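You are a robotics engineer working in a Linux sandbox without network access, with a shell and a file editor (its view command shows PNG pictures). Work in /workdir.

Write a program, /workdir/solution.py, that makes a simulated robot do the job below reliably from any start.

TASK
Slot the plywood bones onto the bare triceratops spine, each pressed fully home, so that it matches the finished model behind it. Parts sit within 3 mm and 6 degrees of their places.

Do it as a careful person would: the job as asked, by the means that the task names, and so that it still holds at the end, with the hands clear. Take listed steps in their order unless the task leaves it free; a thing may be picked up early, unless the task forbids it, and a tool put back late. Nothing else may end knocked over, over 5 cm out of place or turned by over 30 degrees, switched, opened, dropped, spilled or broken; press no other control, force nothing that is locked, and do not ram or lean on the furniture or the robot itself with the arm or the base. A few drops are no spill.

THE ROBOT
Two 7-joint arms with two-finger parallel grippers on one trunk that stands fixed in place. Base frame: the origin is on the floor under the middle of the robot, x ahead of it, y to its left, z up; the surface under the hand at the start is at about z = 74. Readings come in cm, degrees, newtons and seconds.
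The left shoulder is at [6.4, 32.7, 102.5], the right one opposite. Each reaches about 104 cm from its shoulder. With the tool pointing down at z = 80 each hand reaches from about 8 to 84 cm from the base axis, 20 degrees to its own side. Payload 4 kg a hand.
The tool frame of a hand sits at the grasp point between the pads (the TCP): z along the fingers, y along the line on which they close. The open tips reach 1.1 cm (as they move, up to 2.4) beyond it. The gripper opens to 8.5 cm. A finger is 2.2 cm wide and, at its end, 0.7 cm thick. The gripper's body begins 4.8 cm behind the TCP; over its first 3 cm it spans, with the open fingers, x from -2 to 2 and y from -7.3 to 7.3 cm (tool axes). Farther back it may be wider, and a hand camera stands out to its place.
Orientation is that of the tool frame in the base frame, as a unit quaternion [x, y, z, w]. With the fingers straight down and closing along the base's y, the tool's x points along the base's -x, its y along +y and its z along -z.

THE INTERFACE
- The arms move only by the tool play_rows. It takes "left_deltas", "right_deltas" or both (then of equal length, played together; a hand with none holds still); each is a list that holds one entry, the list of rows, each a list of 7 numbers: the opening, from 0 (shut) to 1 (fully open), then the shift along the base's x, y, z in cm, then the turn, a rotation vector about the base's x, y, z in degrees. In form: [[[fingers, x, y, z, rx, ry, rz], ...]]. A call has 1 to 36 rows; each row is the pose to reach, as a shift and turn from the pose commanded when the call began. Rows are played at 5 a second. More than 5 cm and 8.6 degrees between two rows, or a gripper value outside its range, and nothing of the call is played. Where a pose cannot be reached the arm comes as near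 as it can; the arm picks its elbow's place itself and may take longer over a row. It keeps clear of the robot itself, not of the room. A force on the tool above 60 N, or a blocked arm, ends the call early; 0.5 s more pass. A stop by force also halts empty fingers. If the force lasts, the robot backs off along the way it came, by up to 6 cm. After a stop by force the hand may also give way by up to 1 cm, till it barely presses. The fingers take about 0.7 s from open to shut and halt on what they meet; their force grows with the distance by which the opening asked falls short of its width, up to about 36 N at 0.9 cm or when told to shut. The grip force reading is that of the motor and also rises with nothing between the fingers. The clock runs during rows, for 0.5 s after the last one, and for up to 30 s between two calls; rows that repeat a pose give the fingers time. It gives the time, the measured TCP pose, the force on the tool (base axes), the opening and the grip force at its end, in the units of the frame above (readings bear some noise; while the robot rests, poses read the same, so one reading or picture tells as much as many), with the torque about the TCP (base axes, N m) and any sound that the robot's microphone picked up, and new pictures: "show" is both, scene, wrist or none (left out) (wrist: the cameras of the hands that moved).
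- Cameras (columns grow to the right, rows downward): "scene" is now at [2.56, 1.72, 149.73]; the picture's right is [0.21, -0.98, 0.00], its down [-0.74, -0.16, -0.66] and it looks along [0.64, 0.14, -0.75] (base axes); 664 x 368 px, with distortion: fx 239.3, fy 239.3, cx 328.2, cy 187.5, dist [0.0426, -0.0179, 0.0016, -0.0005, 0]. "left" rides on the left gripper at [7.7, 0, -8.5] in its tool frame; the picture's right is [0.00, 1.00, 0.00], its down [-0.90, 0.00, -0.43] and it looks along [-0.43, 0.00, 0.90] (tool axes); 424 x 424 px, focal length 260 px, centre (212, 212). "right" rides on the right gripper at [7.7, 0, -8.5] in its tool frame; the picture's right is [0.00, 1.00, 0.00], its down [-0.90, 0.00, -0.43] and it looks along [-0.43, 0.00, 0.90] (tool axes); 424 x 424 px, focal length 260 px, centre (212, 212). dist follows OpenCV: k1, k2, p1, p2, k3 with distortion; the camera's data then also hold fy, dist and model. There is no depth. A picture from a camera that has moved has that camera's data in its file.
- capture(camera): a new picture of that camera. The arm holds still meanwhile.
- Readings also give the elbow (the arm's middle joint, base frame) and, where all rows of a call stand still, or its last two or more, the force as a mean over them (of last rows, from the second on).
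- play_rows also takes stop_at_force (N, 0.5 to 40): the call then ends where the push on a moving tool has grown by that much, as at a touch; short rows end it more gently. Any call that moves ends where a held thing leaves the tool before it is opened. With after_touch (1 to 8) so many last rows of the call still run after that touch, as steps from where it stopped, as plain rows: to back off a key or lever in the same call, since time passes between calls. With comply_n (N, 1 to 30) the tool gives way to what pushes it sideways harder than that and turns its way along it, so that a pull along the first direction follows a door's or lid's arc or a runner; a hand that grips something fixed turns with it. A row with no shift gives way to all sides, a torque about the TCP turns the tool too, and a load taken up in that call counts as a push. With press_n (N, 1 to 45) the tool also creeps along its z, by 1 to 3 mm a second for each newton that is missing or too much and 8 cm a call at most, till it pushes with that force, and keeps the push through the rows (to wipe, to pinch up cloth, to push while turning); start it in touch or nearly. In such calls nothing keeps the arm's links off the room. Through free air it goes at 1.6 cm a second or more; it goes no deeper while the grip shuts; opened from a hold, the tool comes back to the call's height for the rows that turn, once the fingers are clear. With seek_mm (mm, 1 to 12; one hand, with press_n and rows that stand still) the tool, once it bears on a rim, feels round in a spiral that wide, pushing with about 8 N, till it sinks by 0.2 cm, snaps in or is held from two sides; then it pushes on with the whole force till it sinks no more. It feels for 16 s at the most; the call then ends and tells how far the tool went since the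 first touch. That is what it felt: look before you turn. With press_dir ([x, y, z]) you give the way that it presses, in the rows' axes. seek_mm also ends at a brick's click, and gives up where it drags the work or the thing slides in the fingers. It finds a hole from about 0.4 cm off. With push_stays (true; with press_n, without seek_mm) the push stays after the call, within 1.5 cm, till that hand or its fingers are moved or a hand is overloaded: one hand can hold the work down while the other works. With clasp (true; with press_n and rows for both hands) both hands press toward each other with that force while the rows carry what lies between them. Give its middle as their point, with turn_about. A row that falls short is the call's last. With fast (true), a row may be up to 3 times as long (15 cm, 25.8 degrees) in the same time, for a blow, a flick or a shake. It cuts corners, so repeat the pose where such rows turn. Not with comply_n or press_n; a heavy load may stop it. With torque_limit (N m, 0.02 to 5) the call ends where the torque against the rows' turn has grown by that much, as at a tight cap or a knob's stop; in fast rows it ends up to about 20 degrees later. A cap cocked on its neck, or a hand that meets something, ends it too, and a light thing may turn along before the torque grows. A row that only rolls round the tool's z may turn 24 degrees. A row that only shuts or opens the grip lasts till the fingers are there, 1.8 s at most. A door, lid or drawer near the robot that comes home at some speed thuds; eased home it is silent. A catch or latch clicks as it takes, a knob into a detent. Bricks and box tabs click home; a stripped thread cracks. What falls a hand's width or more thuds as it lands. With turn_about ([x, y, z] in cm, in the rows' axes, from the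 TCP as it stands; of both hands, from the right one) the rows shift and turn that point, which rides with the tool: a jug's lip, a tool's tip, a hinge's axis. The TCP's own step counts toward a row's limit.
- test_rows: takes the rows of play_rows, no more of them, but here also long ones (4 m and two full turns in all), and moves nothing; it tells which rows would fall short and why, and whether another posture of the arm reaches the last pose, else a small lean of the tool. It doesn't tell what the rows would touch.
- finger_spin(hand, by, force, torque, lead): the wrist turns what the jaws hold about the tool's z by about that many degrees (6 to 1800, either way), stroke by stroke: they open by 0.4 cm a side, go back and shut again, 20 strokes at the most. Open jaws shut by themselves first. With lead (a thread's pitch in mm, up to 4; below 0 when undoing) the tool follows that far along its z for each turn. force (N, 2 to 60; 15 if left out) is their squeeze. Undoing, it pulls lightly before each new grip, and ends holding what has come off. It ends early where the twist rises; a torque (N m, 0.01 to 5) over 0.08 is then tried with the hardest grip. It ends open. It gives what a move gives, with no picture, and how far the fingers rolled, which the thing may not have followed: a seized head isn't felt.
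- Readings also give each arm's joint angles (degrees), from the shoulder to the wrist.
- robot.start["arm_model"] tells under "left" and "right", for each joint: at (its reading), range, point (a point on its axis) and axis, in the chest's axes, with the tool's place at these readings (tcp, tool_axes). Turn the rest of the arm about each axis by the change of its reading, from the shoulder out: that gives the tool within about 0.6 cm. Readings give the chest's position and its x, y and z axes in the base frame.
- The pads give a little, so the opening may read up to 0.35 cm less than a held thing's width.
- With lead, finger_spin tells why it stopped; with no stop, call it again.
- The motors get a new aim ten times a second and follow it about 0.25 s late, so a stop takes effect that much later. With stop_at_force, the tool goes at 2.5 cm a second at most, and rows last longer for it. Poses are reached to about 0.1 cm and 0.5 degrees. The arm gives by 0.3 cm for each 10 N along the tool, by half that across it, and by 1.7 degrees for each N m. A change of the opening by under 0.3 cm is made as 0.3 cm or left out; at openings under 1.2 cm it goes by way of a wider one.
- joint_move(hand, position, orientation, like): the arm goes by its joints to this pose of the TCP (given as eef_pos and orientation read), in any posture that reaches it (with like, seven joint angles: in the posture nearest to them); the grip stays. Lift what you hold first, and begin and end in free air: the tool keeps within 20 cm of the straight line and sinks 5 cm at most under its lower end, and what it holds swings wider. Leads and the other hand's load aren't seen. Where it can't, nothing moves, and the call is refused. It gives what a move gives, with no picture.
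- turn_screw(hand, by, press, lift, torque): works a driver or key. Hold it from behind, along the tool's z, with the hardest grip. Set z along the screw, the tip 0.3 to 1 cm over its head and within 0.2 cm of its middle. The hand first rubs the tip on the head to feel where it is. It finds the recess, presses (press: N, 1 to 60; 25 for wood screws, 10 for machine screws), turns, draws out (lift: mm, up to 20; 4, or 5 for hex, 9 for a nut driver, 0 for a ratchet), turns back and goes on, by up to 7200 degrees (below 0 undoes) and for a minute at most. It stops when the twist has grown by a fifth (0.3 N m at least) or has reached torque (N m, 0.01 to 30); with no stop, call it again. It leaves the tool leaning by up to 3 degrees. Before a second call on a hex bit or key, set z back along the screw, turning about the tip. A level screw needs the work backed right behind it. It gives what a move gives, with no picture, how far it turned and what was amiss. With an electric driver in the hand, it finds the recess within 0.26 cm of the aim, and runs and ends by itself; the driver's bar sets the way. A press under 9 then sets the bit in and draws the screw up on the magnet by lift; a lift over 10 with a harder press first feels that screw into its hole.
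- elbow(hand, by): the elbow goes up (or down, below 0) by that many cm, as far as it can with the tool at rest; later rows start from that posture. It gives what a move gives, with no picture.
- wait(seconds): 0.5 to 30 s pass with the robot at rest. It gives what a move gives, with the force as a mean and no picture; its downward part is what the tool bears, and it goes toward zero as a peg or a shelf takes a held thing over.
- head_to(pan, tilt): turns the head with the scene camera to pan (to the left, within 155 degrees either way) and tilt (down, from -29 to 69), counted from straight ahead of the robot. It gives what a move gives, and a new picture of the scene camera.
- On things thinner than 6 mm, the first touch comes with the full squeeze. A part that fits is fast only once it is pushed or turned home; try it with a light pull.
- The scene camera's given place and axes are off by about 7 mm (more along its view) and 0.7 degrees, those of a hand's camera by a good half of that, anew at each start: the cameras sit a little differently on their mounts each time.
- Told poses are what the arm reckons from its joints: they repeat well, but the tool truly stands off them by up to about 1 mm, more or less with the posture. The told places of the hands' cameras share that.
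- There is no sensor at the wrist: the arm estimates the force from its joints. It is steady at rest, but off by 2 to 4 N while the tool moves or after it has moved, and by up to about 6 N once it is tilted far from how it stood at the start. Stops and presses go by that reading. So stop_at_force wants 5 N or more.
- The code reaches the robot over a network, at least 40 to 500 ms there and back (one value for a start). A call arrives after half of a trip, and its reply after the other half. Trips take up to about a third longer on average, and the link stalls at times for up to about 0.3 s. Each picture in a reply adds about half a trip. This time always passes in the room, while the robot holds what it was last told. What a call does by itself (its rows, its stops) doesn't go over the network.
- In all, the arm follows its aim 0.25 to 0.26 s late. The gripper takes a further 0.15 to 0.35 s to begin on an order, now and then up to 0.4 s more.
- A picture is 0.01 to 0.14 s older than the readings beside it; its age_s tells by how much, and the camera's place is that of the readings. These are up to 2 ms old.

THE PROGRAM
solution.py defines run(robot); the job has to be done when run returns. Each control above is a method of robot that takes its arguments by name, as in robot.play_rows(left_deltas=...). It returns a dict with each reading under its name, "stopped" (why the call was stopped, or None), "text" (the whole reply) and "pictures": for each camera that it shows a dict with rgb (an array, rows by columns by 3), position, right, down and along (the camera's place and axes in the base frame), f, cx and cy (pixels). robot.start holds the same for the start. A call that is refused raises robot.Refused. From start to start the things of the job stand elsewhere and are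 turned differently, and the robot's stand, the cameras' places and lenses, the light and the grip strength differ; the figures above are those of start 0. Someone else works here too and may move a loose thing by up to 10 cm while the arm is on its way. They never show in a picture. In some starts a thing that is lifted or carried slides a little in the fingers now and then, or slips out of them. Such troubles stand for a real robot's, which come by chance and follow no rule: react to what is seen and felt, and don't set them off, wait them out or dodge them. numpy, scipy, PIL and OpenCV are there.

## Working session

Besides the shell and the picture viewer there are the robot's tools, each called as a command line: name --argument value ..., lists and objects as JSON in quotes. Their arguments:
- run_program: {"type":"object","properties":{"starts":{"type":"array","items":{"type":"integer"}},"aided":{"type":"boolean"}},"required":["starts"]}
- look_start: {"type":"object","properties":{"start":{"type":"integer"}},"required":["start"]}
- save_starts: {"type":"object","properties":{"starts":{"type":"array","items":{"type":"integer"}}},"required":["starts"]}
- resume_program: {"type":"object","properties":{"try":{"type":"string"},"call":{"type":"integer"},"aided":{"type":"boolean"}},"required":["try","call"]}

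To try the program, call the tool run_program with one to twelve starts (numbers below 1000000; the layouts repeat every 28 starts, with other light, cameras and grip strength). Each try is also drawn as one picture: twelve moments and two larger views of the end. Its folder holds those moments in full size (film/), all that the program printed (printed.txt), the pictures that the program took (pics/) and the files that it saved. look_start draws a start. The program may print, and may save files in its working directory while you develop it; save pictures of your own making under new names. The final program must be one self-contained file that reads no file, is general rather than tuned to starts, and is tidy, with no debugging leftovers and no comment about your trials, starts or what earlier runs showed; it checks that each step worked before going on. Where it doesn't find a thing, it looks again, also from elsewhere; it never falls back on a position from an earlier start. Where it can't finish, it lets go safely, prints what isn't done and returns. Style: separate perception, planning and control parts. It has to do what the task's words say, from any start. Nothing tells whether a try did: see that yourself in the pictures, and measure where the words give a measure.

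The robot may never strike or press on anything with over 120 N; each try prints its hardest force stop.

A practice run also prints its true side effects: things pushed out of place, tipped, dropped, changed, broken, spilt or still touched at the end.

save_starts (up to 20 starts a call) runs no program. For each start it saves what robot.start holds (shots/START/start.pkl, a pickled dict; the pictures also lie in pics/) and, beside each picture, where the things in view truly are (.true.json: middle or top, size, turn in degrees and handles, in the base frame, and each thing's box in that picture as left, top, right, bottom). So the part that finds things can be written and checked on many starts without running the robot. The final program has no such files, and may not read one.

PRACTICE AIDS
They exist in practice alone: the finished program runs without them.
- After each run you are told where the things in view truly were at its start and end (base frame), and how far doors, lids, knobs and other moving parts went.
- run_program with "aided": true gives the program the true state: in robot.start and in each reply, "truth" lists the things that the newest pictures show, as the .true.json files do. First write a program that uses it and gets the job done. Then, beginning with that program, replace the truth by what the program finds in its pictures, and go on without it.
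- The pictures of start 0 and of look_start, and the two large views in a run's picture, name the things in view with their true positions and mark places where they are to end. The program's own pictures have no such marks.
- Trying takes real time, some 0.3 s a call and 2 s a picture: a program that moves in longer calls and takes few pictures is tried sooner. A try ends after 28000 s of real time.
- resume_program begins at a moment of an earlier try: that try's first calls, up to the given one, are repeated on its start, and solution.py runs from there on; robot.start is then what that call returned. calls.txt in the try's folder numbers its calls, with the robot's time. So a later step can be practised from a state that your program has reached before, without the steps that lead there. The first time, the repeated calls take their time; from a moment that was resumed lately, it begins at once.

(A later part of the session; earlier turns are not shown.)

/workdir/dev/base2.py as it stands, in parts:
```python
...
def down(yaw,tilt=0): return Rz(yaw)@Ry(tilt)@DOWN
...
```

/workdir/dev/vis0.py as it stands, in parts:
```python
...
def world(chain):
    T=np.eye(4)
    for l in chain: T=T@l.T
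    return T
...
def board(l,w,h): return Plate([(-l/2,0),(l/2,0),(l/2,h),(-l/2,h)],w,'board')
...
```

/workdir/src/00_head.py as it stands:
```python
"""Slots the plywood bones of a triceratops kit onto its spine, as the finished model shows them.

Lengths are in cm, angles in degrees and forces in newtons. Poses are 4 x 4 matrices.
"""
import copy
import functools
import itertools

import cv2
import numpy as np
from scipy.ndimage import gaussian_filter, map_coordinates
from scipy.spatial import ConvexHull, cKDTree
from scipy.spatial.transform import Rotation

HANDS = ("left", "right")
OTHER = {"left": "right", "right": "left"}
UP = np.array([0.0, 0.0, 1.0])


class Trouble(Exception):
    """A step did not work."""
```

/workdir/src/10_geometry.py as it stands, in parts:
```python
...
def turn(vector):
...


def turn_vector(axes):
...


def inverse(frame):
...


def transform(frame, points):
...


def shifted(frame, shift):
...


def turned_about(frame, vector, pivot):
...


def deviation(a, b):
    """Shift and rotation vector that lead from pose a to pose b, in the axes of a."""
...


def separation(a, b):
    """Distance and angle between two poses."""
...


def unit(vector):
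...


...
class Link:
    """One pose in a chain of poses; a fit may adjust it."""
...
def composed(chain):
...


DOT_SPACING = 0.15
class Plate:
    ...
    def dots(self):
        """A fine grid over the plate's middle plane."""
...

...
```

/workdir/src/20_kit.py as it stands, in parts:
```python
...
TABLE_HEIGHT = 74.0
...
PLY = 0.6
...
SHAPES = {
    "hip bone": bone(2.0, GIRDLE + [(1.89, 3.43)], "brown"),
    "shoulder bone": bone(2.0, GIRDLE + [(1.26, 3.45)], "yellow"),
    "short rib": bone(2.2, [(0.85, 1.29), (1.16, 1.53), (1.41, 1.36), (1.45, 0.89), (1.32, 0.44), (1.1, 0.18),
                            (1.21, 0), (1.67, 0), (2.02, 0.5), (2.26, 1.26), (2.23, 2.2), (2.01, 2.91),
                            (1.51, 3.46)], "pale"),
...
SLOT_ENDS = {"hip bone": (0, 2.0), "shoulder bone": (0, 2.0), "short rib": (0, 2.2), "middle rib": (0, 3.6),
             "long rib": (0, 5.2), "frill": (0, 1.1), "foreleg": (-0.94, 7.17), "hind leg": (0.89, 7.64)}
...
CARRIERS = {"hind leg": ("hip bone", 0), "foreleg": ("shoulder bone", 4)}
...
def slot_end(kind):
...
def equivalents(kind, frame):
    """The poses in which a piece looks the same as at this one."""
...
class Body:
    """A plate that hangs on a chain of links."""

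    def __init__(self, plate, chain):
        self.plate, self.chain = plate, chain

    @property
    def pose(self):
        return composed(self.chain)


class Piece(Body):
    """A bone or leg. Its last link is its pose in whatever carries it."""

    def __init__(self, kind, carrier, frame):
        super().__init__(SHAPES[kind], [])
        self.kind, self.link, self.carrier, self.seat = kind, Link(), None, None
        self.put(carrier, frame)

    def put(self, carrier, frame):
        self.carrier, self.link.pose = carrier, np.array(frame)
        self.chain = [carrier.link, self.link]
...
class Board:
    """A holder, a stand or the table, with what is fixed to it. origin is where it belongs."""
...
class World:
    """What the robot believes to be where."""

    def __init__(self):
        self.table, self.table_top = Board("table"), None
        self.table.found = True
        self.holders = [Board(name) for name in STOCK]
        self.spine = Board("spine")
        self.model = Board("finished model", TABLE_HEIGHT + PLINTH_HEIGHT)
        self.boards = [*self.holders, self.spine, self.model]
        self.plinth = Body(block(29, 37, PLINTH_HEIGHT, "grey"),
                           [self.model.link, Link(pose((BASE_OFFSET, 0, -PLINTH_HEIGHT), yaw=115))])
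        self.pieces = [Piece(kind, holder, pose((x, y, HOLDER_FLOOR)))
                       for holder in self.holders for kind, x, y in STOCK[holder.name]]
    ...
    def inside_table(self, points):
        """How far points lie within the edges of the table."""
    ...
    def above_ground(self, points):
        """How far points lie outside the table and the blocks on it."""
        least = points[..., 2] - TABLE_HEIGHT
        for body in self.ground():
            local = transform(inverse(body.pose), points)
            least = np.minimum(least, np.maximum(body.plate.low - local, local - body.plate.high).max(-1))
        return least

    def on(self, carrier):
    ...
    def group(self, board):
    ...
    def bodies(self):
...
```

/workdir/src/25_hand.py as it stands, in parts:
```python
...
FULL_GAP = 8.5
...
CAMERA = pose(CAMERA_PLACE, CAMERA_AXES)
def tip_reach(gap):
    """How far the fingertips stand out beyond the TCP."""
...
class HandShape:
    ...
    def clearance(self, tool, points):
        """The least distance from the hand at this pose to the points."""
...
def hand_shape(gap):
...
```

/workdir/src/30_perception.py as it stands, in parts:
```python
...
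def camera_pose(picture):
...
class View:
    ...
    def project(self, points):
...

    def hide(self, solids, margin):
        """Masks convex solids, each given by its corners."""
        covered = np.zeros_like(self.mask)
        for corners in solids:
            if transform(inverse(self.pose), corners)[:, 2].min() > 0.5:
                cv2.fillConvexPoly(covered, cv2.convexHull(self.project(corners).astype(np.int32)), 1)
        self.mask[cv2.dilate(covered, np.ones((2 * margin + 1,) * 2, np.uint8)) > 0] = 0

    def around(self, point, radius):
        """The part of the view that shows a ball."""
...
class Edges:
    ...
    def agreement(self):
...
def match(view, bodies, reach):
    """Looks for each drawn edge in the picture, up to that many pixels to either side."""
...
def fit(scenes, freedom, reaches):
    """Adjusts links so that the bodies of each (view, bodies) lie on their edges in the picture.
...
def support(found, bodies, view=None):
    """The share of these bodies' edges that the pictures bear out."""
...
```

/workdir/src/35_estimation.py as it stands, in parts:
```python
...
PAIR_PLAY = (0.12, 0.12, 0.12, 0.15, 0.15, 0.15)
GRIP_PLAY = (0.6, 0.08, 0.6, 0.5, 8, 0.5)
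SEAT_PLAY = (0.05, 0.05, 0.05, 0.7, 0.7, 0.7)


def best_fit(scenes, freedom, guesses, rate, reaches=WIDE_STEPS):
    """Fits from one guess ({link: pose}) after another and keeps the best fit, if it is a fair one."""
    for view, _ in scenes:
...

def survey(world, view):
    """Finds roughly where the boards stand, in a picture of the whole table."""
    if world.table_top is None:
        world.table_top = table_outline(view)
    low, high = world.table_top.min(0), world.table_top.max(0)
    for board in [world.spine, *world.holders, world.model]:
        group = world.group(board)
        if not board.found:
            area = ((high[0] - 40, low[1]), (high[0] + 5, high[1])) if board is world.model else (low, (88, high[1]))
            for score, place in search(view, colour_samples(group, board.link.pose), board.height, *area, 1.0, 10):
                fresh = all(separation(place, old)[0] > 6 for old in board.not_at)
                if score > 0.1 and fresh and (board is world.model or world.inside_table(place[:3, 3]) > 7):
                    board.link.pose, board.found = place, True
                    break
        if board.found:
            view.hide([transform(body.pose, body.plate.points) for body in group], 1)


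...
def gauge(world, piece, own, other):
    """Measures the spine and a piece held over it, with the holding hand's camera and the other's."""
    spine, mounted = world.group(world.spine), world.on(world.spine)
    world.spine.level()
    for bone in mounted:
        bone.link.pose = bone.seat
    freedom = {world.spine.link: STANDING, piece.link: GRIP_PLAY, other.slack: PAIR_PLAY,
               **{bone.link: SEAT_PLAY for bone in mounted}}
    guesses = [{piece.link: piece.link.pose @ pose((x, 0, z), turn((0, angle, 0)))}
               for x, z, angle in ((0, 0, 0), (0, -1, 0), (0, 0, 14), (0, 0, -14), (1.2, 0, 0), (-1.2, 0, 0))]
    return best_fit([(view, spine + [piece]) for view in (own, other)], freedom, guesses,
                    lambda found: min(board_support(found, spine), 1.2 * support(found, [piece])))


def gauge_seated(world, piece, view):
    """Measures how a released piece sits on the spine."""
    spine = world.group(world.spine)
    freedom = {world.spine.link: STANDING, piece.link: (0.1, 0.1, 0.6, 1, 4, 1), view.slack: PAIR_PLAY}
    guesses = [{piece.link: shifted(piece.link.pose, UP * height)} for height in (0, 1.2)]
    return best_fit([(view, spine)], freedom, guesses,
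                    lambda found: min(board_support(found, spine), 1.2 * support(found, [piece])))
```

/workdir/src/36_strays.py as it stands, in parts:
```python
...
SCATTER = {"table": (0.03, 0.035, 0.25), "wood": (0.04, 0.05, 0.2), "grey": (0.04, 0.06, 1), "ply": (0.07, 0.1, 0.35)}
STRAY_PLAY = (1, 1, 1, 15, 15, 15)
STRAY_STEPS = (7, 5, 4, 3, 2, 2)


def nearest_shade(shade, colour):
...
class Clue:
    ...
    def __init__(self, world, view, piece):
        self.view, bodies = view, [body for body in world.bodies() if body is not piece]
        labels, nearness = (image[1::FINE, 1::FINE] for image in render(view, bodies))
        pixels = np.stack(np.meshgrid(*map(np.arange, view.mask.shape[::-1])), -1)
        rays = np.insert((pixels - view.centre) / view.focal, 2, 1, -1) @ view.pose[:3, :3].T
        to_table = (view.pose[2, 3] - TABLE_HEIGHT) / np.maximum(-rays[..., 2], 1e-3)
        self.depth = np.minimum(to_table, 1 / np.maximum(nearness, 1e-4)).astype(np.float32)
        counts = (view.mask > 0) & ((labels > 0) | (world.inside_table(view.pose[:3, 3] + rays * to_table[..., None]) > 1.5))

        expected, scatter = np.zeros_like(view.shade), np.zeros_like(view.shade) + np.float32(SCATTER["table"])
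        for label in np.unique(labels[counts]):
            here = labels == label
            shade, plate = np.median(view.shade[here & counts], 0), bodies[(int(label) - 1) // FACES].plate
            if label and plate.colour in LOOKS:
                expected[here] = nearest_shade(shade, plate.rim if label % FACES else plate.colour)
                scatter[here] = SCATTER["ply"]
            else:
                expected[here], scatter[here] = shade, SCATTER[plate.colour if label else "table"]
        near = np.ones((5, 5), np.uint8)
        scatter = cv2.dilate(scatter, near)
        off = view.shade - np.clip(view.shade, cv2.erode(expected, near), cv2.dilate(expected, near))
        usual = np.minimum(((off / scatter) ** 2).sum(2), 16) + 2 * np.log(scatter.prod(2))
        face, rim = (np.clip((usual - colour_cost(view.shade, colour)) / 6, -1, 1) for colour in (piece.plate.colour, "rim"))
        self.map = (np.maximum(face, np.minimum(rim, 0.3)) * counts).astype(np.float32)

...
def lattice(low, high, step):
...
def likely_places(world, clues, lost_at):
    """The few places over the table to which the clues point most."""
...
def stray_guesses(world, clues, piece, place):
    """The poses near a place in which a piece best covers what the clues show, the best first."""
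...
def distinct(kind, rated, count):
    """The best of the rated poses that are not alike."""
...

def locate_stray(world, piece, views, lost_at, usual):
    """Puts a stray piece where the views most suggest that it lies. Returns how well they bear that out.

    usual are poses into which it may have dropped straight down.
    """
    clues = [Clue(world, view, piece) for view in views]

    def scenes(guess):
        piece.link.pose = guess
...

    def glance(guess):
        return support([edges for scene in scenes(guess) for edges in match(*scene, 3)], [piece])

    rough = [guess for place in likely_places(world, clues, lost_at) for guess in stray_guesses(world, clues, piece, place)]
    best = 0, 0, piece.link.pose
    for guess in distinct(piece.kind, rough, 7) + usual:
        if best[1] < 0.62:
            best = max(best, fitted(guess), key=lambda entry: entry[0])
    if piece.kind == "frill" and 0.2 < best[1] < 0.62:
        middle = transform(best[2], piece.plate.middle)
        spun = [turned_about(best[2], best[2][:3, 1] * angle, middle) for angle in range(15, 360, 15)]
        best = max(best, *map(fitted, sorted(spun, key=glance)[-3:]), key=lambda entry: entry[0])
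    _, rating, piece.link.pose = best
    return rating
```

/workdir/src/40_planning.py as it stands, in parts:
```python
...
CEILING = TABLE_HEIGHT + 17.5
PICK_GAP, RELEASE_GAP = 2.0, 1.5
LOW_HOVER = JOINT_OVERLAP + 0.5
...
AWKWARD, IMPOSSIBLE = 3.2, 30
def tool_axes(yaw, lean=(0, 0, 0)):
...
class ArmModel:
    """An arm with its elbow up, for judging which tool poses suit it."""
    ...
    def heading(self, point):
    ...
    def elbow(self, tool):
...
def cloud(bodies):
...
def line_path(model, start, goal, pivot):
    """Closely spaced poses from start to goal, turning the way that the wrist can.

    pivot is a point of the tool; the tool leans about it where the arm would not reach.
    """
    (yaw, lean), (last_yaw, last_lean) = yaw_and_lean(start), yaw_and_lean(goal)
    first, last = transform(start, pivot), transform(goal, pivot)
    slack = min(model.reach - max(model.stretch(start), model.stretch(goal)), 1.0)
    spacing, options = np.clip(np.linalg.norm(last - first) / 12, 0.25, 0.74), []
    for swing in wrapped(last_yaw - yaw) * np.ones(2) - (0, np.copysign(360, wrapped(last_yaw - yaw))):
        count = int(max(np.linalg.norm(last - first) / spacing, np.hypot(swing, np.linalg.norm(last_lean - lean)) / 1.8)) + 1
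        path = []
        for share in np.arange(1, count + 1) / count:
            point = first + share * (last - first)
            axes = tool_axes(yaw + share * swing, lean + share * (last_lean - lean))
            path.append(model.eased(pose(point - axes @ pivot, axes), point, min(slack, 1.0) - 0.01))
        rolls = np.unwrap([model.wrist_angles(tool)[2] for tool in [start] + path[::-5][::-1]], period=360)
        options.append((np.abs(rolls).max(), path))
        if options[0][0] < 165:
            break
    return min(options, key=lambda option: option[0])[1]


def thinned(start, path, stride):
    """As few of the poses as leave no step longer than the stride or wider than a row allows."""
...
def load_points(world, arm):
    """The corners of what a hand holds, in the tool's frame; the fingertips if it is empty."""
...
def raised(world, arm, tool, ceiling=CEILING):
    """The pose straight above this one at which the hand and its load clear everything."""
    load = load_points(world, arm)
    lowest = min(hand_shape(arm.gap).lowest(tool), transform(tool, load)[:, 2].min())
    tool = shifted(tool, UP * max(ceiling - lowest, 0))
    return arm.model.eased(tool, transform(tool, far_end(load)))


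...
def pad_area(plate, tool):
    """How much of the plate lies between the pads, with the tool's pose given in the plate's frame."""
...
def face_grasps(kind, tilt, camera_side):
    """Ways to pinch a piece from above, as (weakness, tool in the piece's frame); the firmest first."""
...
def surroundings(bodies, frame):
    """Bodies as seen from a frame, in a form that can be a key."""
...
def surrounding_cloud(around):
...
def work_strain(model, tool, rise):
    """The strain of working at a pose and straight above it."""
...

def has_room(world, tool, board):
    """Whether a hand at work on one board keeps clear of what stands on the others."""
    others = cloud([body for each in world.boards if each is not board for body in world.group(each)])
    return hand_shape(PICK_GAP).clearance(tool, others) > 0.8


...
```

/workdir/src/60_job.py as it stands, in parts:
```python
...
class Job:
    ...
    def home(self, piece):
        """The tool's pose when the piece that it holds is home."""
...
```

View /workdir/v/o.png

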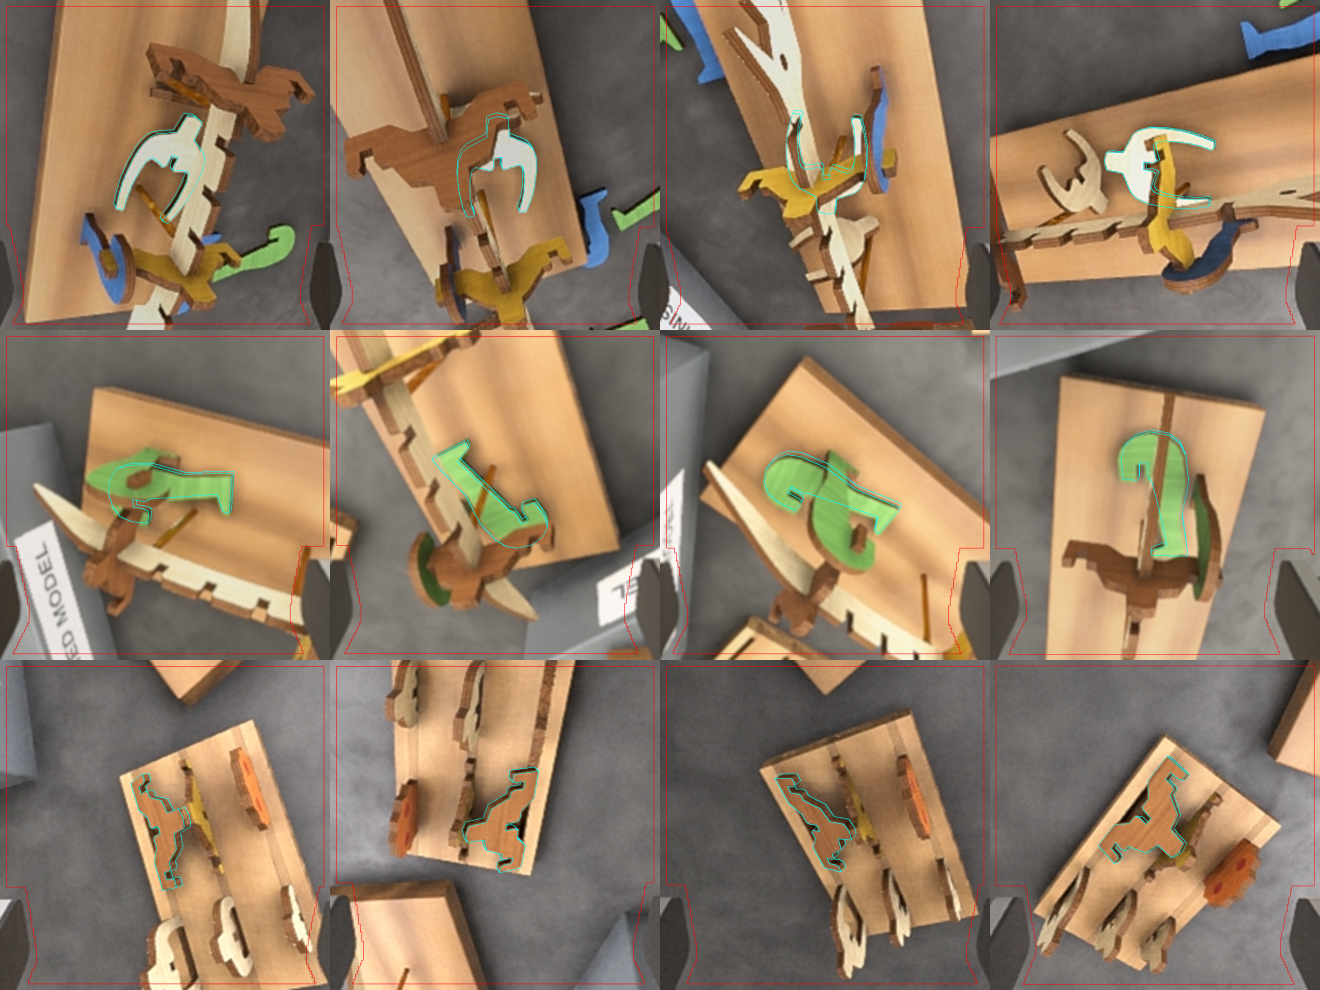

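```bash
cd /workdir && cp -r src src_ctx4 && python3 - <<'E'
import re
def sub(path, old, new, count=1):
    s=open(path).read()
    assert s.count(old)>=1, (path, old)
    open(path,'w').write(s.replace(old,new) if count==0 else s.replace(old,new,count))

sub('src/00_head.py','OTHER = {"left": "right", "right": "left"}\n','')
sub('src/00_head.py','''    """A step did not work."""''','''    """Something did not work; it may on another attempt."""


class Stuck(Trouble):
    """Something did not work, and another attempt would not help for now."""''')

# ---- kit
sub('src/20_kit.py','''        self.kind, self.link, self.carrier, self.seat = kind, Link(), None, None
        self.put(carrier, frame)
''','''        self.kind, self.link, self.carrier, self.seat = kind, Link(), None, None
        self.first_place = Body(self.plate, [carrier.link, Link(frame)])
        self.put(carrier, frame)
''')
sub('src/20_kit.py','''    @property
    def pose(self):
        return composed(self.chain)


class Piece''','''    @property
    def pose(self):
        return composed(self.chain)

    @property
    def middle(self):
        return transform(self.pose, self.plate.middle)

    def distances(self, points):
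        """How far points lie outside the box around the plate."""
        local = transform(inverse(self.pose), points)
        return np.maximum(self.plate.low - local, local - self.plate.high).max(-1)


class Piece''')
sub('src/20_kit.py','''    """What the robot believes to be where."""

    def __init__(self):
        self.table, self.table_top = Board("table"), None
''','''    """What the robot believes to be where. A lost piece is carried by nowhere, at its last known pose."""

    def __init__(self):
        self.table, self.nowhere, self.table_top = Board("table"), Board("nowhere"), None
''')
sub('src/20_kit.py','''        least = points[..., 2] - TABLE_HEIGHT
        for body in self.ground():
            local = transform(inverse(body.pose), points)
            least = np.minimum(least, np.maximum(body.plate.low - local, local - body.plate.high).max(-1))
        return least
''','''        return np.min([points[..., 2] - TABLE_HEIGHT] + [body.distances(points) for body in self.ground()], 0)
''')

# ---- survey: no board inside another
sub('src/35_estimation.py','''def survey(world, view):''','''def can_stand(world, board, place):
    """Whether a pose is on the table, clear of the other boards, and not yet ruled out."""
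    if any(separation(place, old)[0] < 6 for old in board.not_at):
        return False
    core = transform(place, 0.8 * board.fixed[0].plate.cloud * (1, 1, 0) + UP)
    return board is world.model or (world.inside_table(place[:3, 3]) > 7 and all(
        other.fixed[0].distances(core).min() > 0 for other in world.boards if other.found))


def survey(world, view):''')
sub('src/35_estimation.py','''                fresh = all(separation(place, old)[0] > 6 for old in board.not_at)
                if score > 0.1 and fresh and (board is world.model or world.inside_table(place[:3, 3]) > 7):
''','''                if score > 0.1 and can_stand(world, board, place):
''')
sub('src/35_estimation.py','''def gauge_seated(''','''def gauge_held(world, piece, views, by_faces):
    """Measures how a piece lies in a hand. The first view is that hand's own."""
    freedom = {piece.link: GRIP_PLAY if by_faces else LOOSE_PLAY, **{view.slack: PAIR_PLAY for view in views[1:]}}
    guesses = [{piece.link: piece.link.pose @ pose((x, 0, z), turn((0, angle, 0)))} for x, z, angle in SLIDES]
    return best_fit([(view.around(piece.middle, 8), world.bodies()) for view in views], freedom, guesses,
                    lambda found: support(found, [piece]))


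def gauge_seated(''')
sub('src/35_estimation.py','''    guesses = [{piece.link: piece.link.pose @ pose((x, 0, z), turn((0, angle, 0)))}
               for x, z, angle in ((0, 0, 0), (0, -1, 0), (0, 0, 14), (0, 0, -14), (1.2, 0, 0), (-1.2, 0, 0))]
''','''    guesses = [{piece.link: piece.link.pose @ pose((x, 0, z), turn((0, angle, 0)))} for x, z, angle in SLIDES]
''')
sub('src/35_estimation.py','''SEAT_PLAY = (0.05, 0.05, 0.05, 0.7, 0.7, 0.7)
''','''SEAT_PLAY = (0.05, 0.05, 0.05, 0.7, 0.7, 0.7)
LOOSE_PLAY = (1, 1, 1, 15, 15, 15)
# How a piece may have slid between the pads: along its x and z, and about its normal.
SLIDES = ((0, 0, 0), (0, -1, 0), (0, 0, 14), (0, 0, -14), (1.2, 0, 0), (-1.2, 0, 0))
''')

# ---- strays
sub('src/36_strays.py','STRAY_PLAY = (1, 1, 1, 15, 15, 15)\n','')
sub('src/36_strays.py','self.view, bodies = view, [body for body in world.bodies() if body is not piece]','self.view, bodies = view, world.bodies()')
s=open('src/36_strays.py').read()
s=s[:s.index('def locate_stray')]+'''def locate_stray(world, piece, clues, lost_at, usual):
    """Puts a lost piece where the clues most suggest that it lies. Returns how well its edges bear that out.

    usual are poses into which it may have dropped straight down.
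    """
    def showing(point):
        return [clue for clue in clues if clue.view.shows(point)][-6:]

    def scenes(guess):
        piece.link.pose, views = guess, [clue.view for clue in showing(transform(guess, piece.plate.middle))]
        for view in views:
            view.slack.pose = np.eye(4)
        return [(view.around(piece.middle, 8), world.bodies() + [piece]) for view in views if len(views) > 1]

    def fitted(guess):
        seen = scenes(guess)
        found = fit(seen, {piece.link: LOOSE_PLAY, **{view.slack: PAIR_PLAY for view, _ in seen}}, STRAY_STEPS)
        amount = sum(edges.agreement().sum() for edges in found if edges.body is piece)
        return amount * support(found, [piece]), support(found, [piece]), piece.link.pose

    def glance(guess):
        return support([edges for scene in scenes(guess) for edges in match(*scene, 3)], [piece])

    rough = [guess for place in likely_places(world, clues, lost_at) if len(showing(place)) > 1
             for guess in stray_guesses(world, showing(place), piece, place)]
    best = 0, 0, piece.link.pose
    for guess in distinct(piece.kind, rough, 7) + usual:
        if best[1] < CERTAIN:
            best = max(best, fitted(guess), key=lambda entry: entry[0])
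    if piece.kind == "frill" and 0.2 < best[1] < CERTAIN:
        middle = transform(best[2], piece.plate.middle)
        spun = [turned_about(best[2], best[2][:3, 1] * angle, middle) for angle in range(15, 360, 15)]
        best = max(best, *map(fitted, sorted(spun, key=glance)[-3:]), key=lambda entry: entry[0])
    _, rating, piece.link.pose = best
    return rating
'''
s=s.replace('STRAY_STEPS = (7, 5, 4, 3, 2, 2)\n','STRAY_STEPS = (7, 5, 4, 3, 2, 2)\nCERTAIN = 0.62\n')
open('src/36_strays.py','w').write(s)
sub('src/30_perception.py','''    def hide(self, solids, margin):''','''    def shows(self, point):
        at = self.project(point)
        return bool(np.all((at > 15) & (at < np.array(self.mask.shape[::-1]) - 15))
                    and self.around(point, 3).mask.mean() > 0.3)

    def hide(self, solids, margin):''')

# ---- planning
sub('src/40_planning.py','hand_shape(arm.gap)','arm.shape',0)
sub('src/40_planning.py','''    """Whether a hand at work on one board keeps clear of what stands on the others."""
    others = cloud([body for each in world.boards if each is not board for body in world.group(each)])''',
'''    """Whether a hand at work on one board keeps clear of what stands on the others or lies about."""
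    others = cloud([body for each in world.boards + [world.table] if each is not board for body in world.group(each)])''')
E
cat > src/45_regrasping.py <<'E'
# ======================================================================================
# Planning for a piece that lies loose: picking it up and passing it from hand to hand
# ======================================================================================

PLATE_NORMAL = np.array([0.0, 1.0, 0.0])
PAD_HALF = 1.1
HAND_OVER_COST = 1.5
STAND_OFF = 14


class Grasp:
    """The tool's pose in a piece's frame, the width between the pads, and the gap that goes round it."""

    def __init__(self, tool, width=PLY, weakness=0.0):
        self.tool, self.width, self.weakness = tool, width, weakness
        self.gap = min(width + PICK_GAP - PLY, FULL_GAP)


def held_grasp(piece):
    """The grasp with which a piece is held now."""
    return Grasp(inverse(piece.link.pose), piece.carrier.width if piece.carrier.width > 1.5 * PLY else PLY)


def tool_at(tip, forward, closing, width):
    return pose(tip - tip_reach(width) * forward, np.array([np.cross(closing, forward), closing, forward]).T)


def edge_contact(along, aside, half):
    """Where pads of that half width meet an outline from both sides, and how badly they sit."""
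    def extremes(width):
        return np.array([along[np.abs(aside) < width].min(), along[np.abs(aside) < width].max()])

    ends = extremes(half)
    touches = [aside[(np.abs(aside) < half) & (np.abs(along - end) < 0.07)] for end in ends]
    skew = max(max(map(min, touches)) - min(map(max, touches)), 0) / (ends[1] - ends[0] + 0.1)
    slope = np.abs(extremes(half + 0.4) - ends).max() / 0.4
    flaw = 3 * skew + 2 * slope + 0.4 * max(1 - max(map(np.ptp, touches)), 0)
    return ends, flaw if skew < 0.25 and slope < 0.45 else np.inf


def edge_grasps(contact, closing, width, flaw, leans):
    """Grasps of two edges from either face. beyond is how far the tips pass the far face."""
    for normal, lean, beyond in itertools.product((PLATE_NORMAL, -PLATE_NORMAL), leans, (1.0, 0.4, 0, -0.2)):
        sideways, sine, cosine = np.cross(closing, normal), np.sin(np.radians(lean)), np.cos(np.radians(lean))
        tip = (contact + (PLY / 2 + beyond - PAD_HALF * abs(sine)) * normal
               + PAD_HALF * cosine * np.clip(lean / 30, -1, 1) * sideways)
        weakness = flaw + (lean / (30 + 40 * max(beyond, 0))) ** 2 + 0.2 * (beyond < 0.2) + 0.8 * (beyond < 0)
        yield Grasp(tool_at(tip, cosine * normal + sine * sideways, closing, width), width, weakness)


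@functools.cache
def all_grasps(kind):
    """Ways to hold a piece by its faces from any side, or by two edges."""
    plate, grasps = SHAPES[kind], []
    border = np.linspace(plate.border, np.roll(plate.border, -1, 0), 3, endpoint=False).reshape(-1, 2)
    for angle in range(0, 360, 10):
        way = turn(PLATE_NORMAL * angle) @ UP
        side = np.cross(PLATE_NORMAL, way)
        along, across = border @ way[::2], border @ side[::2]
        for offset in np.arange(across.min() + 0.3, across.max() - 0.2, 0.5):
            (ends, flaw), (narrow_ends, narrow_flaw) = (edge_contact(along, across - offset, half) for half in (PAD_HALF, 0.4))
            for depth in (1.2, 2.2, 3.3) * (angle % 20 == 0):
                tool = tool_at(offset * side + (ends[0] + depth) * way, way, PLATE_NORMAL, PLY)
                area = pad_area(plate, tool)
                grasps += [Grasp(tool @ pose(yaw=roll), PLY, 2 * max(1 - area / 3.5, 0) ** 2) for roll in (0, 180) if area > 1]
            if flaw < np.inf and 2 * PLY < ends[1] - ends[0] < FULL_GAP - 1.2:
                may_lean = narrow_flaw < np.inf and np.abs(narrow_ends - ends).max() < 0.2
                grasps += edge_grasps(offset * side + ends.mean() * way, way, ends[1] - ends[0],
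                                      flaw + abs(offset - plate.dots.mean(0) @ side) / 10, range(-60, 61, 15) if may_lean else [0])
    return grasps


def seat_cost(world, arm, piece, grasp, seat):
    """How hard it is for an arm to bring a piece into that seat with that grasp; infinite if it can't."""
    local = transform(inverse(grasp.tool), piece.plate.dots)
    pads = piece.plate.dots[(np.abs(local[:, 0]) < PAD_HALF) & (np.abs(local[:, 2] - tip_reach(PLY) + 1.9) < 1.9)]
    area, tilt = len(pads) * DOT_SPACING ** 2, np.degrees(np.arccos(np.clip(-grasp.tool[2, 2], -1, 1)))
    if grasp.width > PLY or tilt > 55 or area < 0.5:
        return np.inf
    lever = abs(pads[:, 0].mean() - SLOT_ENDS[piece.kind][0]) - (1.5 if piece.kind in CARRIERS else 0.2)
    seated = world.spine.link.pose @ seat
    strain = work_strain(arm.model, seated @ grasp.tool, LOW_HOVER)
    if (lever > (2.5 if piece.kind in CARRIERS else 1.0) or strain == np.inf
            or hand_shape(RELEASE_GAP).clearance(grasp.tool, surrounding_cloud(surroundings(world.group(world.spine), seated))) < 0
            or not has_room(world, seated @ grasp.tool, world.spine, 0.3)):
        return np.inf
    return strain + (tilt / 22) ** 2 + tilt / 60 + 0.5 * max(lever, 0) + 3 * max(1 - area / 3, 0) ** 2


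def best_seat(world, arm, piece, grasp, seat):
    """(cost, pose) of the easiest among the poses that fill a seat."""
    return min(((seat_cost(world, arm, piece, grasp, end), end) for end in equivalents(piece.kind, seat)), key=first)


def seating_grasps(world, arm, piece, seat):
    """Grasps with which an arm can seat a piece, as (cost, grasp); the best first."""
    arounds = [surrounding_cloud(surroundings(world.group(world.spine), world.spine.link.pose @ end))
               for end in equivalents(piece.kind, seat)]
    rated = []
    for tilt, side in itertools.product(range(-45, 46, 5), (1, -1)):
        roomy = (Grasp(tool) for _, tool in face_grasps(piece.kind, tilt, side)
                 if min(hand_shape(RELEASE_GAP).clearance(tool, around) for around in arounds) > 0.28)
        rated += [(best_seat(world, arm, piece, grasp, seat)[0], grasp) for grasp in itertools.islice(roomy, 1)]
    return sorted((entry for entry in rated if entry[0] < np.inf), key=first)


def hands_fit(given, taken, margin=0.6):
    """Whether one hand can come and take a piece, and the other then let go and leave."""
    if given.tool[:3, 2] @ taken.tool[:3, 2] > 0.85 - margin / 2:
        return False
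    for back, (moving, still) in itertools.product((0, 2, 4.5), ((taken, given), (given, taken))):
        tool = moving.tool @ pose((0, 0, -back))
        for gap in (moving.gap, moving.width)[:2 - bool(back)]:
            if hand_shape(still.width).clearance(still.tool, transform(tool, hand_shape(gap).cloud)) < margin:
                return False
    return True


def meeting(world, holds):
    """(strain, pose of the piece) at which the two (arm, grasp) can both hold it."""
    (_, left), (_, right) = sorted(holds, key=lambda hold: HANDS.index(hold[0].hand))
    across = unit(right.tool[:3, 2] - left.tool[:3, 2])
    forward = left.tool[:3, 2] + right.tool[:3, 2]
    forward = unit(forward if np.linalg.norm(forward) > 0.1 else np.cross(across, (1, 2, 3)))
    own = pose((left.tool[:3, 3] + right.tool[:3, 3]) / 2, np.array([forward, across, np.cross(forward, across)]).T)
    ahead = np.clip(world.table_top[:, 0].min() + 24, 46, 54)
    best = np.inf, None
    for pitch, roll, yaw in itertools.product(range(-180, 180, 20), (0, -20, 20), (0, -25, 25)):
        frame = pose((ahead, 0, 0), turn(UP * yaw) @ turn((roll, 0, 0)) @ turn((0, pitch, 0))) @ inverse(own)
        if max((frame @ grasp.tool)[2, 2] for _, grasp in holds) < 0.2:
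            lowest = min(-9, *(hand_shape(grasp.gap).lowest(frame @ grasp.tool) for _, grasp in holds))
            frame = shifted(frame, UP * (CEILING + 0.5 - lowest))
            strain = (abs(roll) + abs(yaw)) / 200
            for (arm, grasp), back in itertools.product(holds, (0, STAND_OFF)):
                strain += arm.model.strain(frame @ grasp.tool @ pose((0, 0, -back))) / 2 if strain < best[0] else 0
            if strain < best[0]:
                best = strain, frame
    return best


def stand_offs(taker, piece, grasp):
    """Poses from which a hand sees a piece that it is to take over: one from aside, if any, and one from behind."""
    giver, behind = piece.carrier, piece.pose @ grasp.tool @ pose((0, 0, -STAND_OFF))
    aside = [turned_about(behind, behind[:3, 0] * angle, piece.middle) for angle in (40, -40, 25, -25)]
    rated = [(taker.model.strain(tool) + index // 2, tool) for index, tool in enumerate(aside)
             if taker.shape.lowest(tool) > CEILING - 3 and giver.shape.clearance(giver.aim, transform(tool, taker.shape.cloud)) > 2.5]
    return [tool for strain, tool in sorted(rated, key=first)[:1] if strain < np.inf] + [behind]


class Relay:
    """Finds the hand-overs after which some hand can seat a piece."""

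    def __init__(self, world, arms, piece, seat):
        self.world, self.piece, self.seat = world, piece, seat
        self.other = dict(zip(arms, arms[::-1]))
        self.finals = {arm: seating_grasps(world, arm, piece, seat) for arm in arms}

    def cheapest(self, arm, held, options, limit):
        """Of the options (cost, grasp) for the other hand, the cheapest that it can take over."""
        best, tried = (limit, None, None), 0
        for cost, grasp in options:
            if cost + HAND_OVER_COST >= best[0] - 0.3 or tried == 6:
                break
            if hands_fit(held, grasp):
                strain, frame = meeting(self.world, ((arm, held), (self.other[arm], grasp)))
                best, tried = min(best, (cost + HAND_OVER_COST + strain, grasp, frame), key=first), tried + 1
        return best

    def between(self, arm, held, limit):
        """Options (cost, grasp) with which the other hand can hold a piece while this one takes it anew."""
        finals = [grasp for _, grasp in self.finals[arm][:4]]
        ways = np.array([finals[0].tool[:3, 2], held.tool[:3, 2]])
        opposed = sorted(all_grasps(self.piece.kind), key=lambda grasp: grasp.weakness + (ways @ grasp.tool[:3, 2] + 0.2).clip(0).sum())
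        usable = (grasp for grasp in opposed[:600:3] if hands_fit(held, grasp) and any(hands_fit(grasp, final) for final in finals))
        return sorted(((grasp.weakness + self.cheapest(self.other[arm], grasp, self.finals[arm], limit)[0], grasp)
                       for grasp in itertools.islice(usable, 6)), key=first)

    def plan(self, arm, held, limit=IMPOSSIBLE, twice=True):
        """(cost, grasp for the other hand, where they meet); no grasp where this hand is to keep the piece."""
        best = min(best_seat(self.world, arm, self.piece, held, self.seat)[0], limit), None, None
        best = min(best, self.cheapest(arm, held, self.finals[self.other[arm]], best[0]), key=first)
        if twice and self.finals[arm] and best[0] > self.finals[arm][0][0] + 2 * HAND_OVER_COST + 1.5:
            best = min(best, self.cheapest(arm, held, self.between(arm, held, best[0]), best[0]), key=first)
        return best


def sweep(shift, height):
    """The shifts along a move and a rise after it."""
    return np.vstack([np.linspace(0, shift, int(np.linalg.norm(shift) / 0.4) + 2),
                      np.linspace(shift, shift + UP * height, int(height / 0.4) + 2)])


class Clutter:
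    """What stands around a loose piece."""

    def __init__(self, world, piece):
        self.world, self.piece, self.own = world, piece, cloud([piece])
        ground = world.ground()
        plywood, blocks = cloud([body for body in world.bodies() if body not in ground + [piece]]), cloud(ground)
        self.plywood, self.blocks = (points[np.linalg.norm(points - piece.middle, axis=1) < 38] for points in (plywood, blocks))
        self.rise = min(self.plywood[:, 2].max(initial=piece.middle[2] + 3), CEILING) - self.own[:, 2].min()

    def clear(self, gap, tool, shifts, also=()):
        """Whether the hand touches nothing at these shifts from a pose; its tips may rest on the ground."""
        shape = hand_shape(gap)
        if self.world.above_ground(transform(tool, shape.corners) + shifts[:, None, None]).min() < -0.06:
            return False
        return all(shape.clearance(shifted(tool, shift), points) > margin
                   for shift in shifts for points, margin in ((self.plywood, 0.2), (self.blocks, -0.06), *also))

    def passable(self, arm, gap, tool, shift, also=()):
        """Whether the hand can go from a pose by a shift, and then up and away."""
        return (work_strain(arm.model, shifted(tool, shift), 3) < np.inf
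                and self.clear(gap, tool, sweep(shift, self.rise + 2)[::2], also))

    def entry(self, arm, gap, tool, also=()):
        """The shift back from a pose at which the hand can come down to it, or None."""
        return next((shift for shift in np.outer((2.5, 0, 5, 9), -tool[:3, 2]) if self.passable(arm, gap, tool, shift, also)), None)

    def friction(self, shifts):
        """How hard the piece rubs on things while it goes by these shifts."""
        middle = self.piece.middle + shifts[-1] / 2
        near = self.plywood[np.linalg.norm((self.plywood - middle)[:, :2], axis=1) < 6 + np.linalg.norm(shifts[-1, :2]) / 2]
        room = self.piece.plate.distances(transform(inverse(self.piece.pose), near - shifts[:, None])).min(1, initial=1)
        room = np.minimum(room, self.world.above_ground(self.own[::4] + shifts[:, None]).min(1))
        return 3 * np.clip(min(room[0], 0) - 0.06 - room, 0, None).sum() + np.clip(0.3 - room, 0, 0.3).sum() / 10

    def exits(self):
        """Moves that free the piece for a rise, as (cost, shift); the best first."""
        ways = [turn(UP * side) @ (np.cos(slope), 0, np.sin(slope)) for side in range(0, 360, 20) for slope in (0.1, 0.5, 1.0)]
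        ways += [sign * axis for axis in self.piece.pose[:3, :3].T for sign in (1, -1) if sign * axis[2] > 0.05]
        shifts = [np.zeros(3)] + [way * length for way in ways for length in (1.5, 3, 5.5, 9)]
        return sorted(((self.friction(sweep(shift, self.rise)) + np.linalg.norm(shift) / 15, shift) for shift in shifts), key=first)


class Pickup:
    """A way to move a loose piece: the tool comes down at the shift entry from its pose, and leaves by the shift leave."""

    def __init__(self, arm, grasp, tool, entry, leave, cost):
        self.arm, self.grasp, self.tool, self.entry, self.leave, self.cost = arm, grasp, tool, entry, leave, cost


def repeats(tool, failed):
    """How many of the failed tool poses are much like this one."""
    return sum(np.all(np.array(separation(tool, old)) < (1.5, 25)) for old in failed)


def plan_pickup(world, arms, piece, seat, failed):
    """The best way to lift a loose piece so that it can be seated, or None. failed are tool poses to shun."""
    clutter, relay, frame = Clutter(world, piece), Relay(world, arms, piece, seat), piece.pose
    exits, candidates = [entry for entry in clutter.exits() if entry[0] < 4], []
    for arm in arms:
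        onward = HAND_OVER_COST + min((cost for cost, _ in relay.finals[relay.other[arm]]), default=4.5)
        for cost, grasp in relay.finals[arm] + [(grasp.weakness + onward, grasp) for grasp in all_grasps(piece.kind)]:
            tool = frame @ grasp.tool
            if tool[2, 2] < -0.3 and hand_shape(grasp.width).lowest(tool) > TABLE_HEIGHT - 0.06:
                own = work_strain(arm.model, tool, 3) + 1 + tool[2, 2] + 3 * repeats(tool, failed)
                candidates.append((own + cost, own, arm, grasp, tool))
    best, tried = None, 0
    for hope, own, arm, grasp, tool in sorted(candidates, key=first):
        limit = best.cost if best else IMPOSSIBLE
        if hope > limit - 0.5 or tried == 12:
            break
        if not all(clutter.clear(gap, tool, np.zeros((1, 3))) for gap in (grasp.gap, grasp.width)):
            continue
        entry = clutter.entry(arm, grasp.gap, tool, [(clutter.own, 0.3)])
        ways = exits[:5] + [(cost, shift) for cost, shift in exits[5:] if unit(shift) @ tool[:3, 2] < -0.75][:5]
        leave = entry is not None and next((way for way in ways if clutter.passable(arm, grasp.width, tool, way[1])), None)
        if leave:
            tried, cost = tried + 1, own + grasp.weakness + leave[0]
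            cost += relay.plan(arm, grasp, limit - cost, twice=tried < 4 or not best)[0]
            if cost < limit - 1e-6:
                best = Pickup(arm, grasp, tool, entry, leave[1], cost)
    return best


def in_slot(world, piece, seat):
    """The pose that fills a seat and just over which the piece stands, or None."""
    for end in equivalents(piece.kind, seat):
        off = deviation(*(frame @ pose(slot_end(piece.kind)) for frame in (world.spine.link.pose @ end, piece.pose)))
        if np.linalg.norm(off[:2]) < 0.3 and off[2] < 1 and np.linalg.norm(off[3:]) < 5:
            return end
    return None


def free_place(world, arm, piece):
    """A tool pose at which a held piece touches the table, well away from everything else."""
    things = cKDTree(cloud([body for body in world.bodies() if body is not piece])[:, :2])
    spots = lattice((30, -50, TABLE_HEIGHT), (70, 50, TABLE_HEIGHT), 4).reshape(-1, 3)
    room = np.minimum(things.query(spots[:, :2])[0], world.inside_table(spots) - 3)
    tools = [pose(spot + UP * load_points(world, arm)[:, 2].max(), tool_axes(arm.model.heading(spot))) for spot in spots]
    return min(zip(room, tools), key=lambda entry: work_strain(arm.model, entry[1], 15) - min(entry[0], 15))[1]
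E
cat > src/50_control.py <<'E'
# ======================================================================================
# Control: moving an arm, gripping and pressing
# ======================================================================================

MOST_ROWS = 36
TOUCH = 8
MOST_PUSH = 50


class Rig:
    """The robot and its latest readings."""

    def __init__(self, robot):
        self.robot, self.reading = robot, dict(robot.start)

    def call(self, name, **arguments):
        try:
            reply = getattr(self.robot, name)(**arguments)
        except self.robot.Refused as refusal:
            raise Trouble(f"{name} was refused: {refusal}") from refusal
        self.reading.update(reply)
        return reply


class Arm:
    """One arm. aim is the pose that it was last told, link is where its tool is, and width is that of what it holds."""

    def __init__(self, rig, hand):
        self.rig, self.hand, self.found = rig, hand, True
        self.model = ArmModel(rig.robot.start, hand)
        self.bias, self.gap, self.width = np.zeros(3), FULL_GAP, 0.0
        self.aim = self.tool
        self.link, self.mount = Link(self.aim), Link()
        self.calibrated = False

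    def read(self, name):
        return np.array(self.rig.reading[f"{self.hand}_{name}"], float)

    @property
    def tool(self):
        return pose(self.read("eef_pos") + self.bias, Rotation.from_quat(self.read("orientation")).as_matrix())

    @property
    def shape(self):
        return hand_shape(self.width or self.gap)

    @property
    def holding(self):
        return self.gap == 0 and self.read("finger_gap") > PLY / 2 and self.read("grasp_force") > 10

    def check_hold(self):
        if self.width and not self.holding:
            self.aim = self.tool
            raise Trouble(f"the piece slipped out of the {self.hand} hand")
        if self.width:
            self.width = float(self.read("finger_gap"))

    def picture(self):
        """A picture from the hand's camera, whose told place also gives the tool's pose more finely."""
        picture = self.rig.call("capture", camera=self.hand)["pictures"][self.hand]
        self.check_hold()
        self.link.pose = camera_pose(picture) @ inverse(CAMERA)
        self.bias += 0.4 * (self.link.pose[:3, 3] - self.tool[:3, 3])
        step = 0.35 * deviation(self.aim, self.link.pose)
        self.aim = self.aim @ pose(step[:3], turn(step[3:]))
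        return picture

    def play(self, poses, **options):
        """Plays the poses as rows. Tells whether all of them ran."""
        while poses:
            turns = [turn_vector(tool[:3, :3] @ self.aim[:3, :3].T) for tool in poses[:MOST_ROWS]]
            turns = list(itertools.takewhile(lambda vector: np.linalg.norm(vector) < 150, turns))
            rows = [np.r_[self.gap / FULL_GAP, tool[:3, 3] - self.aim[:3, 3], vector].tolist()
                    for tool, vector in zip(poses, turns)]
            reply = self.rig.call("play_rows", **{f"{self.hand}_deltas": [rows]}, **options)
            self.link.pose = self.tool
            self.aim, poses = self.tool if reply["stopped"] else poses[len(rows) - 1], poses[len(rows):]
            self.check_hold()
            if reply["stopped"]:
                return False
        return True

    def follow(self, legs, stride=4.0, **options):
        """Follows paths one after another, pausing at the corners. Tells whether it arrived."""
        poses = []
        for leg in legs:
            poses += thinned(poses[-1] if poses else self.aim, leg, stride) + leg[-1:]
        self.play(poses + poses[-1:], **options)
        if poses and np.any(np.array(separation(self.tool, poses[-1])) > (0.4, 2.0)):
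            self.aim = self.tool
            return False
        return True

    def line(self, *goals):
        """Straight paths through these poses."""
        return [line_path(self.model, start, goal, np.zeros(3)) for start, goal in zip((self.aim, *goals), goals)]

    def feel(self, legs, force=TOUCH):
        """Follows paths slowly, stopping at a touch. Tells whether it arrived."""
        return self.follow(legs, 0.8, stop_at_force=force)

    def open(self, gap):
        self.gap, self.width = gap, 0.0
        self.play([self.aim] * 2)

    def grasp(self, width=PLY):
        """Shuts the fingers. Tells whether they hold something of about that width."""
        self.open(0)
        if self.holding and -0.25 * width - 0.1 < self.read("finger_gap") - width < 0.1 * width + 0.2:
            self.width = float(self.read("finger_gap"))
        return self.width > 0

    def unwind(self, goal, posture):
        """Goes by the joints to a pose, in that posture. Tells whether it could."""
        try:
            self.rig.call("joint_move", hand=self.hand, position=goal[:3, 3].tolist(), like=list(posture),
                          orientation=Rotation.from_matrix(goal[:3, :3]).as_quat().tolist())
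        except Trouble:
            return False
        self.aim = self.link.pose = self.tool
        return True

    def raise_elbow(self):
        """Brings the elbow back up if it has swung aside."""
        sunk = self.model.elbow(self.aim)[2] - self.read("elbow")[2]
        if sunk > 6:
            self.rig.call("elbow", hand=self.hand, by=float(sunk - 1))
            self.link.pose = self.tool
            self.check_hold()

    def press(self, idle):
        """Pushes down harder and harder, giving way sideways, until something snaps home.

        idle is the force that the arm reads when it touches nothing.
        """
        for _ in range(10):
            force = self.read("contact_force") - idle
            step = np.r_[np.clip(0.012 * force[:2], -0.1, 0.1), -0.5]
            if ("snap" in self.rig.reading["text"] or force[2] > MOST_PUSH - 3
                    or not self.play([shifted(self.aim, step * share) for share in (0.5, 1)])):
                break

    def relax(self):
        """Takes the push off without moving what is held."""
        self.play(self.line(self.tool)[0])
E
python3 - <<'E'
def sub(path, old, new, count=1):
    s=open(path).read()
    assert s.count(old)>=1, (path, old)
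    open(path,'w').write(s.replace(old,new) if count==0 else s.replace(old,new,count))
import os; os.chdir('/workdir')
sub('src/00_head.py','UP = np.array([0.0, 0.0, 1.0])\n','UP = np.array([0.0, 0.0, 1.0])\nfirst = operator.itemgetter(0)\n')
sub('src/00_head.py','import itertools\n','import itertools\nimport operator\n')
for f in ('src/36_strays.py','src/40_planning.py'):
    s=open(f).read().replace('key=lambda entry: entry[0]','key=first').replace('key=lambda option: option[0]','key=first'); open(f,'w').write(s)
sub('src/40_planning.py','def has_room(world, tool, board):','def has_room(world, tool, board, margin=0.8):')
sub('src/40_planning.py','clearance(tool, others) > 0.8','clearance(tool, others) > margin')
E
grep -n "first" src/*.py | grep -v "key=first" | head -30
```

```text
src/00_head.py:18:first = operator.itemgetter(0)
src/10_geometry.py:90:        first, second = np.arange(count), (np.arange(count) + 1) % count
src/10_geometry.py:92:        self.quads = np.c_[first, second, second + count, first + count]
src/10_geometry.py:95:        self.anchors = np.r_[first, 0, count]
src/20_kit.py:138:        self.first_place = Body(self.plate, [carrier.link, Link(frame)])
src/35_estimation.py:132:    """Measures how a piece lies in a hand. The first view is that hand's own."""
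src/36_strays.py:93:    """The poses near a place in which a piece best covers what the clues show, the best first."""
src/40_planning.py:95:def sphere_gap(first, second):
src/40_planning.py:96:    distances = np.linalg.norm(first[0][:, None] - second[0], axis=2)
src/40_planning.py:97:    return (distances - first[1][:, None] - second[1]).min()
src/40_planning.py:110:    first, last = transform(start, pivot), transform(goal, pivot)
src/40_planning.py:112:    spacing, options = np.clip(np.linalg.norm(last - first) / 12, 0.25, 0.74), []
src/40_planning.py:114:        count = int(max(np.linalg.norm(last - first) / spacing, np.hypot(swing, np.linalg.norm(last_lean - lean)) / 1.8)) + 1
src/40_planning.py:117:            point = first + share * (last - first)
src/40_planning.py:196:    """Tool poses whose camera looks at the target, the best and nearest first.
src/40_planning.py:258:    """Ways to pinch a piece from above, as (weakness, tool in the piece's frame); the firmest first."""
src/45_regrasping.py:96:    """Grasps with which an arm can seat a piece, as (cost, grasp); the best first."""
src/45_regrasping.py:229:        """Moves that free the piece for a rise, as (cost, shift); the best first."""
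src/60_job.py:162:        """Takes the piece for the first of the steps from its holder."""
```

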